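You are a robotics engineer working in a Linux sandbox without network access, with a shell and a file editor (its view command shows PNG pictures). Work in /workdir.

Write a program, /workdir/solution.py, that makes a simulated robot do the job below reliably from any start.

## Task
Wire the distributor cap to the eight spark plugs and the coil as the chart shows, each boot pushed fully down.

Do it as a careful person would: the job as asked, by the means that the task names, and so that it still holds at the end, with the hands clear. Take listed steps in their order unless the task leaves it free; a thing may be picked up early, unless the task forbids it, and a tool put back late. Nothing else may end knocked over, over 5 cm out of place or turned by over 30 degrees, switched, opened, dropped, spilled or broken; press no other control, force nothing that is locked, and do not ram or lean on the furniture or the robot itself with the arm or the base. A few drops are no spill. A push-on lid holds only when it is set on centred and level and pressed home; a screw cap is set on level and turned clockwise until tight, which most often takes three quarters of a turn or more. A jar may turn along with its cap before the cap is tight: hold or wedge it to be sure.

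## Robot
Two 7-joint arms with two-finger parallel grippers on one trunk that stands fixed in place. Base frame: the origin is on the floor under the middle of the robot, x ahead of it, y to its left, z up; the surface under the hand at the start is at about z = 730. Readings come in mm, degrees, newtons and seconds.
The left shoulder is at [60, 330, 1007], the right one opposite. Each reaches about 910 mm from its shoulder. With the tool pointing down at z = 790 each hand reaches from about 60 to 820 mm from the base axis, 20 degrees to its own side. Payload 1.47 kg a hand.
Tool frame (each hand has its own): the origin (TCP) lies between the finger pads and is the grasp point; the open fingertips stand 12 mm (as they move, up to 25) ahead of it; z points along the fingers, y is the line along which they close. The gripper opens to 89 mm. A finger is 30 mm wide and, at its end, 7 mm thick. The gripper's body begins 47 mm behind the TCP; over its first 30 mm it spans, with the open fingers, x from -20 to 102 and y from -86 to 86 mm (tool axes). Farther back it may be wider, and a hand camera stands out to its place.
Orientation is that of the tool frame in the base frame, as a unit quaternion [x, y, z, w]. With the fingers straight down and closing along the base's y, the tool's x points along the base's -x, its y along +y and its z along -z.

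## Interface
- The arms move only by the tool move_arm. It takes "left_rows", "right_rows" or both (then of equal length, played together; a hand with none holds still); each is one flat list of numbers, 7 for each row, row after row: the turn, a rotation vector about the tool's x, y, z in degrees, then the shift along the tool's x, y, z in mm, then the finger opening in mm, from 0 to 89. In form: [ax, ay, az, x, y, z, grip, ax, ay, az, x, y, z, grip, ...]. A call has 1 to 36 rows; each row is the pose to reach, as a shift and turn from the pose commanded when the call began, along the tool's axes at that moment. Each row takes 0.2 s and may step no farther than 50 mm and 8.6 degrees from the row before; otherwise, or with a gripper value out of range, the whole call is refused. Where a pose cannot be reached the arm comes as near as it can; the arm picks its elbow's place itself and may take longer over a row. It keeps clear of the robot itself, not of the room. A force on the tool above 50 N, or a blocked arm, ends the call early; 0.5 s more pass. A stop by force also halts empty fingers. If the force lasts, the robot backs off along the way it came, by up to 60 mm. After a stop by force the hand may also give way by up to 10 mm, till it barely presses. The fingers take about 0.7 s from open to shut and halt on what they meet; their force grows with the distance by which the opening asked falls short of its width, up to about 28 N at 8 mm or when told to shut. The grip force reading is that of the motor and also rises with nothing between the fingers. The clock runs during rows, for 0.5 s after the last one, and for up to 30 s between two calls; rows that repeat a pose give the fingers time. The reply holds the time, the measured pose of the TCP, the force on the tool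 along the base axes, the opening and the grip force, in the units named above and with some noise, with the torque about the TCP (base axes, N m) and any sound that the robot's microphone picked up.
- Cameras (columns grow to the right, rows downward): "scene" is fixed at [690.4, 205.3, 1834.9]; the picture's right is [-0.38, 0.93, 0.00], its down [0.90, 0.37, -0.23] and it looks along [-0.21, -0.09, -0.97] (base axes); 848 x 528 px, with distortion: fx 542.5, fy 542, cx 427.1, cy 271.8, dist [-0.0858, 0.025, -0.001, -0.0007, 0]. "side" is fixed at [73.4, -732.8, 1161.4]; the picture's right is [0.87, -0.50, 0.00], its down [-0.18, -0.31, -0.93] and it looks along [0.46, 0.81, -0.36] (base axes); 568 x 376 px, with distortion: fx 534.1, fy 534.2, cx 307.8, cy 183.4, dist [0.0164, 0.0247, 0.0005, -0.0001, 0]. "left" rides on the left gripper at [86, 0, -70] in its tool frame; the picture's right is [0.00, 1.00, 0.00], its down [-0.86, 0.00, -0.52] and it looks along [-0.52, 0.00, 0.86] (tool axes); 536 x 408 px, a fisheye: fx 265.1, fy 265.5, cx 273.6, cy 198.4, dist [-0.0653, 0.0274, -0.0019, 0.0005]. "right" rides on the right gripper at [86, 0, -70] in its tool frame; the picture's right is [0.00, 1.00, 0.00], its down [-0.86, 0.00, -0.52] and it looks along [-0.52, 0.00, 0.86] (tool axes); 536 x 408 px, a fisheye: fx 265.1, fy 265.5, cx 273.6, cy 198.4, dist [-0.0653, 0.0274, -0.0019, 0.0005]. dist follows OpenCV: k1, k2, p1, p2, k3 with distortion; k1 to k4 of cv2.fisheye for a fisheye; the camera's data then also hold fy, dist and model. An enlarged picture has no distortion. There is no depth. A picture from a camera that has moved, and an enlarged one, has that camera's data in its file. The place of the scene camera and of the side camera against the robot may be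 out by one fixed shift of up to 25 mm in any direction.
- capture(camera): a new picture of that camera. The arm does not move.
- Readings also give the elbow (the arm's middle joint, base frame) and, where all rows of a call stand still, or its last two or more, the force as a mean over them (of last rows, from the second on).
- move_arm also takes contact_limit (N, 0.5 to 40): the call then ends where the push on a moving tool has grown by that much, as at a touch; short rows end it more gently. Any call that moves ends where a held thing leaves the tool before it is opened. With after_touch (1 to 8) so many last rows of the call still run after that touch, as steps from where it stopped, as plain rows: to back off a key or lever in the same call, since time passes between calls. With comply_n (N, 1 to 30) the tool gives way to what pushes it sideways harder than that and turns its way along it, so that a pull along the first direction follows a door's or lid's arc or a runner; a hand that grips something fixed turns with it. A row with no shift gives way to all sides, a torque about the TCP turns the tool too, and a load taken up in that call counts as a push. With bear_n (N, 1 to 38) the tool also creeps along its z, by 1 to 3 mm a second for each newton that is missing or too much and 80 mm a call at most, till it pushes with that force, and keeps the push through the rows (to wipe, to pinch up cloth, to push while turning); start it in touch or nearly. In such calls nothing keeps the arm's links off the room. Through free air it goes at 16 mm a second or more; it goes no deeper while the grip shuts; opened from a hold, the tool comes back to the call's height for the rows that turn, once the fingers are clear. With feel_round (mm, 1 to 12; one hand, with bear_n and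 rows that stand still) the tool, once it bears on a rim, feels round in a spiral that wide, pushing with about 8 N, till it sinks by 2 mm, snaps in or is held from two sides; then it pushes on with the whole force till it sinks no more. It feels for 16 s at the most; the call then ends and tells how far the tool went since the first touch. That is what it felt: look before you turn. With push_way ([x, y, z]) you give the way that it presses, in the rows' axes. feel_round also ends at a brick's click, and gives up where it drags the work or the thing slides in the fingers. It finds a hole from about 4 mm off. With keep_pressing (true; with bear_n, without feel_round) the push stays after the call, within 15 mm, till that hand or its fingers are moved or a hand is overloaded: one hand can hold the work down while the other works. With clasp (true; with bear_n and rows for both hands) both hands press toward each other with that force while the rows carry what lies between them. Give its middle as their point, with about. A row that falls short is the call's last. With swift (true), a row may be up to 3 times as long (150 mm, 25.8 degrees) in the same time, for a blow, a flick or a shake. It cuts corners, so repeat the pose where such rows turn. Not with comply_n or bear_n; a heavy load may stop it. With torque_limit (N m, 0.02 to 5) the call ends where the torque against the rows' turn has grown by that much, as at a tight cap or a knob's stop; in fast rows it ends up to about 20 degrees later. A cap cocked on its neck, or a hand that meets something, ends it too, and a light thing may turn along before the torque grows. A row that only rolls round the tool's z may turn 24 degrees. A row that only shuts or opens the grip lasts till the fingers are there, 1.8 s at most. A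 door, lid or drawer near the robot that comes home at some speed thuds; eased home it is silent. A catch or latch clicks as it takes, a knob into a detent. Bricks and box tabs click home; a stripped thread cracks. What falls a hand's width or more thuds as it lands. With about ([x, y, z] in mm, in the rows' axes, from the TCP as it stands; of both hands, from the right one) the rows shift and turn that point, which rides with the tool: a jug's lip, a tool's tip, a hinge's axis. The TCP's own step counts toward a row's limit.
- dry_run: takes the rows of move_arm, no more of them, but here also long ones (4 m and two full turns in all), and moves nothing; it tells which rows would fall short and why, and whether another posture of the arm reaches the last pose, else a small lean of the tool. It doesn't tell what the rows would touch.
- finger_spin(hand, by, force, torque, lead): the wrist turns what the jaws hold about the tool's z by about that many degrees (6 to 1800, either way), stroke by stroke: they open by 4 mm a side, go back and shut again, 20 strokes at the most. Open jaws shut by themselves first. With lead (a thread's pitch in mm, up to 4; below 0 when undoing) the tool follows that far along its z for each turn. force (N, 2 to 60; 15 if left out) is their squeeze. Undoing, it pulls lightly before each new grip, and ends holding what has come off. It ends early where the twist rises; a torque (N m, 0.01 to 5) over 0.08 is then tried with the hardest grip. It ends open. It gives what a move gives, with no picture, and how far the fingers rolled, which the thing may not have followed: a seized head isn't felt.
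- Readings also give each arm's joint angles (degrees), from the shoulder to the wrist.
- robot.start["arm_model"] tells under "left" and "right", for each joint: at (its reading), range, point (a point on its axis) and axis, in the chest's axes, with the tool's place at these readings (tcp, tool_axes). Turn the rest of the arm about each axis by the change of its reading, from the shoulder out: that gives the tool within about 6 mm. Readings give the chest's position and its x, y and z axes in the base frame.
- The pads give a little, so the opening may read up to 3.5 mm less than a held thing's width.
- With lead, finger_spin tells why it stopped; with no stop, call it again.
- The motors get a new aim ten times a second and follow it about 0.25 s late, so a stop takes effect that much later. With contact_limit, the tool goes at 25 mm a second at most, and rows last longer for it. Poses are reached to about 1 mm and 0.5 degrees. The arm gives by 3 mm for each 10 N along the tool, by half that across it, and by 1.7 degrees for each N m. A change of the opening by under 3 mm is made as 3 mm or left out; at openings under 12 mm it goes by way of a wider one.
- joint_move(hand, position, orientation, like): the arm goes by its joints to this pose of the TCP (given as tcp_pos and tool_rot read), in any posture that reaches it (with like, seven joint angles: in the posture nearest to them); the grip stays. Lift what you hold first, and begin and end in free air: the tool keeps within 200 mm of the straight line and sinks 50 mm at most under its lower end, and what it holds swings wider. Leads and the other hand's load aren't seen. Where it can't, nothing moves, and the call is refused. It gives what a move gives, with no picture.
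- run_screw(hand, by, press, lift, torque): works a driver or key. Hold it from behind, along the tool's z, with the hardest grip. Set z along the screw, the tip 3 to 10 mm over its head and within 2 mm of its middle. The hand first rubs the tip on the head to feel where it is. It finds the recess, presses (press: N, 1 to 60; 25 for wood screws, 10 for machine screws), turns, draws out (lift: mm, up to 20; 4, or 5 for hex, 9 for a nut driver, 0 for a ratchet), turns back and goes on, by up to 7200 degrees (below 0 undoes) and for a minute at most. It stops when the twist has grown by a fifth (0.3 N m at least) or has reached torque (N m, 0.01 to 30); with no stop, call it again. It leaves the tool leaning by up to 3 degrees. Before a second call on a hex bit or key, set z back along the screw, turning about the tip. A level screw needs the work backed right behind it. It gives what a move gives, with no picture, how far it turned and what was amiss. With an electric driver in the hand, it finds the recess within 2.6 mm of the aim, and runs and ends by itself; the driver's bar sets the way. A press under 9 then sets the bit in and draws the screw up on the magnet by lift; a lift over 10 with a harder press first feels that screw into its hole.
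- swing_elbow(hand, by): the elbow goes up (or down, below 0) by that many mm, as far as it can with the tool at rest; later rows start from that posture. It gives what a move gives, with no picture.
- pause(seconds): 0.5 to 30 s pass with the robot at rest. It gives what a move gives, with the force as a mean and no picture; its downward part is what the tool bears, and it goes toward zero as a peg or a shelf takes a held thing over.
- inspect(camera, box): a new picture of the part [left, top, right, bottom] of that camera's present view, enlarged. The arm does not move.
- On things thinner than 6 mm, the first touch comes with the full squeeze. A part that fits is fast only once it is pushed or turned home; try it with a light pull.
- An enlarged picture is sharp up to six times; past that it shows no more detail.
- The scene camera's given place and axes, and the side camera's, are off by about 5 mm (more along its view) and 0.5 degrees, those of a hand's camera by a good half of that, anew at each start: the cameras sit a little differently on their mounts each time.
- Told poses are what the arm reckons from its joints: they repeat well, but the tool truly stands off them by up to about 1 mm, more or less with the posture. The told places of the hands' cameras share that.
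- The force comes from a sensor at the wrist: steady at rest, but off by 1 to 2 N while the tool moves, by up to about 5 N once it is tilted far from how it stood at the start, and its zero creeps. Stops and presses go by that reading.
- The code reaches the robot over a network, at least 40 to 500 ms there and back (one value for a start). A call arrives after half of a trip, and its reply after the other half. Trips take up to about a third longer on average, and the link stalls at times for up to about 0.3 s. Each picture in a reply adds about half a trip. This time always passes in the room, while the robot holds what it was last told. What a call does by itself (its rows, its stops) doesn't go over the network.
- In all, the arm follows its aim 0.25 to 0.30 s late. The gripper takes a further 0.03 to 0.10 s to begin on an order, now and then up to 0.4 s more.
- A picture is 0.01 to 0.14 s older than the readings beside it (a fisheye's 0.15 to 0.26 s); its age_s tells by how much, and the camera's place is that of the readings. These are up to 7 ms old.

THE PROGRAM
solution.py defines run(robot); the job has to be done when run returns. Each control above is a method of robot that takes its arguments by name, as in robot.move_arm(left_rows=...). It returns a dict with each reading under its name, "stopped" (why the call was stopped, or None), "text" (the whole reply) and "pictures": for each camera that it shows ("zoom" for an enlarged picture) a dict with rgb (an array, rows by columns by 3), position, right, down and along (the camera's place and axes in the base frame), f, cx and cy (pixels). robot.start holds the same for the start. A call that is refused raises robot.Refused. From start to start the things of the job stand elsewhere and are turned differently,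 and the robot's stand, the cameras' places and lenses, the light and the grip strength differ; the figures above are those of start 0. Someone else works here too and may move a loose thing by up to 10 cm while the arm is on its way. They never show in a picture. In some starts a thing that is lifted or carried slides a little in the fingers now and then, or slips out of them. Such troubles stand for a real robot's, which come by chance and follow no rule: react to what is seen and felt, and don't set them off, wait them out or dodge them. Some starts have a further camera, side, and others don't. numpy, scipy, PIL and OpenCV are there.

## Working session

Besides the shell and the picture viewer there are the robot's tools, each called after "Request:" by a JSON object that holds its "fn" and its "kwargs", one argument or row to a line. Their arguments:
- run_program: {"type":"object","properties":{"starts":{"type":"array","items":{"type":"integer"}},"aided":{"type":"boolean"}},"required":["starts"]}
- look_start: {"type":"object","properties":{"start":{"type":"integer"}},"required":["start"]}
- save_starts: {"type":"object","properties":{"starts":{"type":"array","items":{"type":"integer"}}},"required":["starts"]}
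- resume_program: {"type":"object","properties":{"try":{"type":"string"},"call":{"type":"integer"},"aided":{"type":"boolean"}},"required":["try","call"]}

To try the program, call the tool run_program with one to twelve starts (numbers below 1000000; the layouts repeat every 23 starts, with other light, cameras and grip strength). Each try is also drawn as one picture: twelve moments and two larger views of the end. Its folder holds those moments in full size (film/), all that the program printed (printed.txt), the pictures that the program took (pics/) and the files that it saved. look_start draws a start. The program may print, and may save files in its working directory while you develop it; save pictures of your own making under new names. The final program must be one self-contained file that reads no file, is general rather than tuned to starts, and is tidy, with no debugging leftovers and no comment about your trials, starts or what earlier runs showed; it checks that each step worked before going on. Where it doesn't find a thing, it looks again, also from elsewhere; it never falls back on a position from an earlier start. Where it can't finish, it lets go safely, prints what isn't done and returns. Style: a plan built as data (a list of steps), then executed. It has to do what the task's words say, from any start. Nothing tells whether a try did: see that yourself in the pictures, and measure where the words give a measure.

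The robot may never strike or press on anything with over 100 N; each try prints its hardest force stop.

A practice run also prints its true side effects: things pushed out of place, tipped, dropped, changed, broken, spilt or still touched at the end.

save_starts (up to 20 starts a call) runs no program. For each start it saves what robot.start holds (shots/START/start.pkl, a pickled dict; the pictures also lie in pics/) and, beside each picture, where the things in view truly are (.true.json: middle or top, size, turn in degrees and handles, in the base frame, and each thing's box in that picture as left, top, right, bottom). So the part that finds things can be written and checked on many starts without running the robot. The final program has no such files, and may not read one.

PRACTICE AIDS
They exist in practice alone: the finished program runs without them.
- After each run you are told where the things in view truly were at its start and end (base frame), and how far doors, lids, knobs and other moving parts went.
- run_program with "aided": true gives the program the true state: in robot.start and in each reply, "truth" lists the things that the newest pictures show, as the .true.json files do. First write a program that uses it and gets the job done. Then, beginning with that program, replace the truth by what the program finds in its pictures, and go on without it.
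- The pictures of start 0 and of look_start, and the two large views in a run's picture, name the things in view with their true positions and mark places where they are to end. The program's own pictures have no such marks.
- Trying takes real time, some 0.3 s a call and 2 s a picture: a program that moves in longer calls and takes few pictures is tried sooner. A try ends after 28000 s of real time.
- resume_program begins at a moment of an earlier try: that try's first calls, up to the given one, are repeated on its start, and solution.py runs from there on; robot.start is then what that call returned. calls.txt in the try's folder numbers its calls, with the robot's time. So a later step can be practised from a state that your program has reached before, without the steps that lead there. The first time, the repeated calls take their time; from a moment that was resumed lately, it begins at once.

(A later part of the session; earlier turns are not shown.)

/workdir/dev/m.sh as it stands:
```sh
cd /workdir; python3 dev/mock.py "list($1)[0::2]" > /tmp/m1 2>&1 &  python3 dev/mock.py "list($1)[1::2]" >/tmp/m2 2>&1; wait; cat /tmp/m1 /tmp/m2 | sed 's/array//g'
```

```bash
cd /workdir && X=1 bash dev/m.sh "[4,7,11,9]" | awk '/EXPLAIN/{n++} n<=14' | cut -c1-250 | head -110
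```

```text
tower 6 to plug 6: the fingers cannot get at the boot
   EXPLAIN left from [374. 325. 853.] [   9.  -14.    7.  153.  -31.   52. -111.] to [(([322., 400., 852.]), ([ 0.42, -0.15, -0.9 ]), ([-0.74, -0.63, -0.24]))] other [ 400. -430. 1080.]
      no ik
      no ik
      no ik
      no ik
       [  14.  -72.  -70.  178.  -64.   47. -133.] [  14.  -72.  -70.  178.  -64.   47. -133.] margin 3 gap 11.7 alone 11.7 swing 12
tower 3 to plug 3: the left arm finds no free way
   EXPLAIN left from [353. 262. 853.] [ -25.  -30.   56.  158.   -2.   45. -135.] to [(([321., 348., 852.]), ([ 0.37, -0.25, -0.9 ]), ([-0.87, -0.43, -0.24]))] other [ 400. -430. 1080.]
      no ik
      no ik
      no ik
      no ik
       [  21.  -73.  -68.  179.  -60.   48. -141.] [  21.  -73.  -68.  179.  -60.   48. -141.] margin 2 gap 5.2 alone 5.2 swing 5
tower 3 to plug 3: the left arm finds no free way
   EXPLAIN right from [ 660. -282.  853.] [  5.  33. -11.  94.  38.  60. 126.] to [(([ 612., -204.,  852.]), ([ 0.41, -0.17, -0.9 ]), ([-0.77, -0.59, -0.24]))] other [ 400.  430. 1080.]
       [ 55.  22. -40. 124. -11.  19. 175.] [ 55.  22. -40. 124. -11.  19. 175.] margin 0 gap 43.4 alone 43.4 swing 43
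      no ik
       [ 55.  22. -40. 124. -11.  19. 175.] [ 55.  22. -40. 124. -11.  19. 175.] margin 0 gap 43.4 alone 43.4 swing 43
      no ik
       [ 56.  22. -41. 124. -10.  19. 174.] [ 56.  22. -41. 124. -10.  19. 174.] margin 1 gap 43.3 alone 43.3 swing 43
tower 4 to plug 4: the right arm finds no free way
   EXPLAIN left from [ 400.  430. 1080.] [-17. -24.   0. 122.   0.  82. -17.] to [(([ 233., -265., 1100.]), ([ 0.49,  0.3 , -0.82]), ([-0.7 , -0.42, -0.57]))] other [ 353. -333. 1189.]
      no ik
      no ik
      no ik
      no ik
      no ik
tower 4 to plug 4: the left arm finds no free way
   EXPLAIN left from [ 240. -126. 1049.] [ 18. -20.  60. 126. -33.  50. -41.] to [(([ 263., -169., 1037.]), ([ 0.53,  0.2 , -0.83]), ([-0.8 , -0.2 , -0.56])), (([ 300., -155.,  979.]), ([ 0.53,  0.2 , -0.83]), ([-0.8 , -0.2 , -0.56])), (([361., -82.,
       [ 49.  19.  41.  90. -44.  90. -70.] [ 32.  20.  31. 120. -61.  52. -60.] margin 55 gap -10.8 alone 3.8 swing -13
       [ 28.  63. 104.  86. -90. 129. -56.] [  -5.   80.   94.  119. -107.  111.  -55.] margin 16 gap -10.9 alone 3.8 swing -68
       [ 58.  17.  29.  90. -41.  87. -72.] [ 43.  19.  19. 121. -58.  49. -62.] margin 58 gap -10.8 alone 3.8 swing -11
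       [ 33.  27.  64.  89. -54.  97. -65.] [ 10.  30.  57. 119. -72.  63. -55.] margin 48 gap -11.2 alone 3.8 swing -27
       [ 78.  15.   5.  91. -35.  84. -75.] [ 65.  18.  -6. 121. -50.  44. -66.] margin 60 gap -10.8 alone 3.8 swing -11
tower 4 to plug 4: the left arm finds no free way
   EXPLAIN left from [ 242. -139. 1069.] [  6. -34.  68. 128. -27.  40. -37.] to [(([ 269., -178., 1068.]), ([ 0.61,  0.05, -0.79]), ([-0.74, -0.3 , -0.6 ])), (([ 312., -174., 1013.]), ([ 0.61,  0.05, -0.79]), ([-0.74, -0.3 , -0.6 ])), (([361., -82.,
       [ 42.  13.  46.  96. -48.  82. -64.] [ 28.  21.  35. 120. -63.  54. -59.] margin 61 gap -18.2 alone 3.8 swing -18
       [-41. -19. 113.  98. -22.  69. -79.] [-65. -30. 122. 125. -17.  32. -88.] margin 53 gap -18.1 alone 3.8 swing -23
       [ 53.  11.  33.  96. -45.  80. -65.] [ 40.  19.  22. 120. -59.  50. -61.] margin 61 gap -18.2 alone 3.8 swing -18
       [ 21.  27.  78.  94. -63.  94. -57.] [  3.  37.  67. 119. -78.  71. -53.] margin 51 gap -18.3 alone 3.8 swing -25
       [ 76.   9.   7.  96. -40.  77. -68.] [ 63.  18.  -3. 121. -51.  44. -65.] margin 60 gap -18.2 alone 3.8 swing -18
tower 4 to plug 4: the left arm finds no free way
   EXPLAIN right from [ 216. -182. 1100.] [ -2. -91.  11. 156.  33.  87. 146.] to [(([ 225., -190., 1037.]), ([ 0.42,  0.56, -0.72]), ([-0.64, -0.37, -0.67]))] other [ 257.    1. 1189.]
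       [  13. -105.   -1.  175.   26.   76.  158.] [  13. -105.   -1.  175.   26.   76.  158.] margin 6 gap -1.2 alone -1.2 swing -1
       [  11. -105.   -1.  175.   28.   77.  156.] [  11. -105.   -1.  175.   28.   77.  156.] margin 6 gap -1.0 alone -1.0 swing -1
       [  25. -107.   -6.  176.   15.   71.  169.] [  25. -107.   -6.  176.   15.   71.  169.] margin 5 gap -1.3 alone -1.3 swing -1
       [  -7. -105.    4.  173.   41.   87.  143.] [  -7. -105.    4.  173.   41.   87.  143.] margin 8 gap -0.9 alone -0.9 swing -1
       [  32. -107.   -9.  176.    7.   70.  175.] [  32. -107.   -9.  176.    7.   70.  175.] margin 0 gap -0.9 alone -0.9 swing -1
tower 1 to plug 1: the right arm finds no free way
   EXPLAIN left from [306.  66. 844.] [ 122.   46.  -85.  176.  144.  103. -144.] to [(([286., 133., 984.]), ([ 0.27, -0.93, -0.26]), ([ 0.07, -0.25,  0.97]))] other [ 307. -125.  901.]
      no ik
      no ik
      no ik
      no ik
      no ik
tower 1 to plug 1: the left arm finds no free way
   EXPLAIN left from [306.  66. 844.] [ 122.   46.  -85.  176.  144.  103. -144.] to [(([ 400.,  430., 1080.]), ([ 0.,  0., -1.]), ([ 1., -0.,  0.]))] other [ 307. -125.  901.]
       [  9. -26. -20. 122.  -9.  83.  -8.] [  9. -26. -20. 122.  -9.  83.  -8.] margin 59 gap 60.0 alone 60.0 swing 19
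       [  7. -26. -19. 122.  -8.  83.  -8.] [  7. -26. -19. 122.  -8.  83.  -8.] margin 59 gap 60.0 alone 60.0 swing 19
       [ 28. -30. -33. 121. -16.  85.  -0.] [ 28. -30. -33. 121. -16.  85.  -0.] margin 60 gap 60.0 alone 60.0 swing 19
       [-25. -24.   7. 122.   3.  82. -19.] [-25. -24.   7. 122.   3.  82. -19.] margin 59 gap 60.0 alone 60.0 swing 19
       [ 52. -42. -46. 120. -29.  92.  13.] [ 52. -42. -46. 120. -29.  92.  13.] margin 53 gap 60.0 alone 60.0 swing 19
tower 2 to plug 2: the left arm finds no free way
   EXPLAIN left from [306.  66. 844.] [ 122.   46.  -85.  176.  144.  103. -144.] to [(([ 400.,  430., 1080.]), ([ 0.,  0., -1.]), ([ 1., -0.,  0.]))] other [ 307. -125.  901.]
       [  9. -26. -20. 122.  -9.  83.  -8.] [  9. -26. -20. 122.  -9.  83.  -8.] margin 59 gap 60.0 alone 60.0 swing 19
       [  7. -26. -19. 122.  -8.  83.  -8.] [  7. -26. -19. 122.  -8.  83.  -8.] margin 59 gap 60.0 alone 60.0 swing 19
       [ 28. -30. -33. 121. -16.  85.  -0.] [ 28. -30. -33. 121. -16.  85.  -0.] margin 60 gap 60.0 alone 60.0 swing 19
       [-25. -24.   7. 122.   3.  82. -19.] [-25. -24.   7. 122.   3.  82. -19.] margin 59 gap 60.0 alone 60.0 swing 19
       [ 52. -42. -46. 120. -29.  92.  13.] [ 52. -42. -46. 120. -29.  92.  13.] margin 53 gap 60.0 alone 60.0 swing 19
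tower 2 to plug 2: the left arm finds no free way
   EXPLAIN left from [306.  66. 844.] [ 122.   46.  -85.  176.  144.  103. -144.] to [(([ 400.,  430., 1080.]), ([ 0.,  0., -1.]), ([ 1., -0.,  0.]))] other [ 307. -125.  901.]
       [  9. -26. -20. 122.  -9.  83.  -8.] [  9. -26. -20. 122.  -9.  83.  -8.] margin 59 gap 60.0 alone 60.0 swing 19
       [  7. -26. -19. 122.  -8.  83.  -8.] [  7. -26. -19. 122.  -8.  83.  -8.] margin 59 gap 60.0 alone 60.0 swing 19
       [ 28. -30. -33. 121. -16.  85.  -0.] [ 28. -30. -33. 121. -16.  85.  -0.] margin 60 gap 60.0 alone 60.0 swing 19
       [-25. -24.   7. 122.   3.  82. -19.] [-25. -24.   7. 122.   3.  82. -19.] margin 59 gap 60.0 alone 60.0 swing 19
       [ 52. -42. -46. 120. -29.  92.  13.] [ 52. -42. -46. 120. -29.  92.  13.] margin 53 gap 60.0 alone 60.0 swing 19
tower 2 to plug 2: the left arm finds no free way
   EXPLAIN left from [306.  66. 844.] [ 122.   46.  -85.  176.  144.  103. -144.] to [(([ 400.,  430., 1080.]), ([ 0.,  0., -1.]), ([ 1., -0.,  0.]))] other [ 307. -125.  901.]
       [  9. -26. -20. 122.  -9.  83.  -8.] [  9. -26. -20. 122.  -9.  83.  -8.] margin 59 gap 60.0 alone 60.0 swing 19
       [  7. -26. -19. 122.  -8.  83.  -8.] [  7. -26. -19. 122.  -8.  83.  -8.] margin 59 gap 60.0 alone 60.0 swing 19
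       [ 28. -30. -33. 121. -16.  85.  -0.] [ 28. -30. -33. 121. -16.  85.  -0.] margin 60 gap 60.0 alone 60.0 swing 19
       [-25. -24.   7. 122.   3.  82. -19.] [-25. -24.   7. 122.   3.  82. -19.] margin 59 gap 60.0 alone 60.0 swing 19
       [ 52. -42. -46. 120. -29.  92.  13.] [ 52. -42. -46. 120. -29.  92.  13.] margin 53 gap 60.0 alone 60.0 swing 19
tower 2 to plug 2: the left arm finds no free way
   EXPLAIN left from [306.  66. 844.] [ 122.   46.  -85.  176.  144.  103. -144.] to [(([ 400.,  430., 1080.]), ([ 0.,  0., -1.]), ([ 1., -0.,  0.]))] other [ 307. -125.  901.]
       [  9. -26. -20. 122.  -9.  83.  -8.] [  9. -26. -20. 122.  -9.  83.  -8.] margin 59 gap 60.0 alone 60.0 swing 19
       [  7. -26. -19. 122.  -8.  83.  -8.] [  7. -26. -19. 122.  -8.  83.  -8.] margin 59 gap 60.0 alone 60.0 swing 19
       [ 28. -30. -33. 121. -16.  85.  -0.] [ 28. -30. -33. 121. -16.  85.  -0.] margin 60 gap 60.0 alone 60.0 swing 19
       [-25. -24.   7. 122.   3.  82. -19.] [-25. -24.   7. 122.   3.  82. -19.] margin 59 gap 60.0 alone 60.0 swing 19
       [ 52. -42. -46. 120. -29.  92.  13.] [ 52. -42. -46. 120. -29.  92.  13.] margin 53 gap 60.0 alone 60.0 swing 19
tower 2 to plug 2: the left arm finds no free way
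   EXPLAIN left from [306.  66. 844.] [ 122.   46.  -85.  176.  144.  103. -144.] to [(([ 400.,  430., 1080.]), ([ 0.,  0., -1.]), ([ 1., -0.,  0.]))] other [ 307. -125.  901.]
       [  9. -26. -20. 122.  -9.  83.  -8.] [  9. -26. -20. 122.  -9.  83.  -8.] margin 59 gap 60.0 alone 60.0 swing 19
       [  7. -26. -19. 122.  -8.  83.  -8.] [  7. -26. -19. 122.  -8.  83.  -8.] margin 59 gap 60.0 alone 60.0 swing 19
       [ 28. -30. -33. 121. -16.  85.  -0.] [ 28. -30. -33. 121. -16.  85.  -0.] margin 60 gap 60.0 alone 60.0 swing 19
       [-25. -24.   7. 122.   3.  82. -19.] [-25. -24.   7. 122.   3.  82. -19.] margin 59 gap 60.0 alone 60.0 swing 19
       [ 52. -42. -46. 120. -29.  92.  13.] [ 52. -42. -46. 120. -29.  92.  13.] margin 53 gap 60.0 alone 60.0 swing 19
tower 2 to plug 2: the left arm finds no free way
4 [ 410. -115.] 16 t 746 calls 356 jm 34 pics 224 minmargin 3 mingap -4 ['wire', 'fit_inner', ['red', 'plug 3', 'tower 3']] cpu 25 FAIL ['red', 'plug 2', 'tower 2'] the left arm finds no free way ['wire:407', 'pick:192', 'park:86']
tower 6 to plug 6: the fingers cannot get at the boot
tower 3 to plug 3: the fingers cannot get at the boot
tower 8 to plug 8: the right arm did not arrive: out of reach
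```

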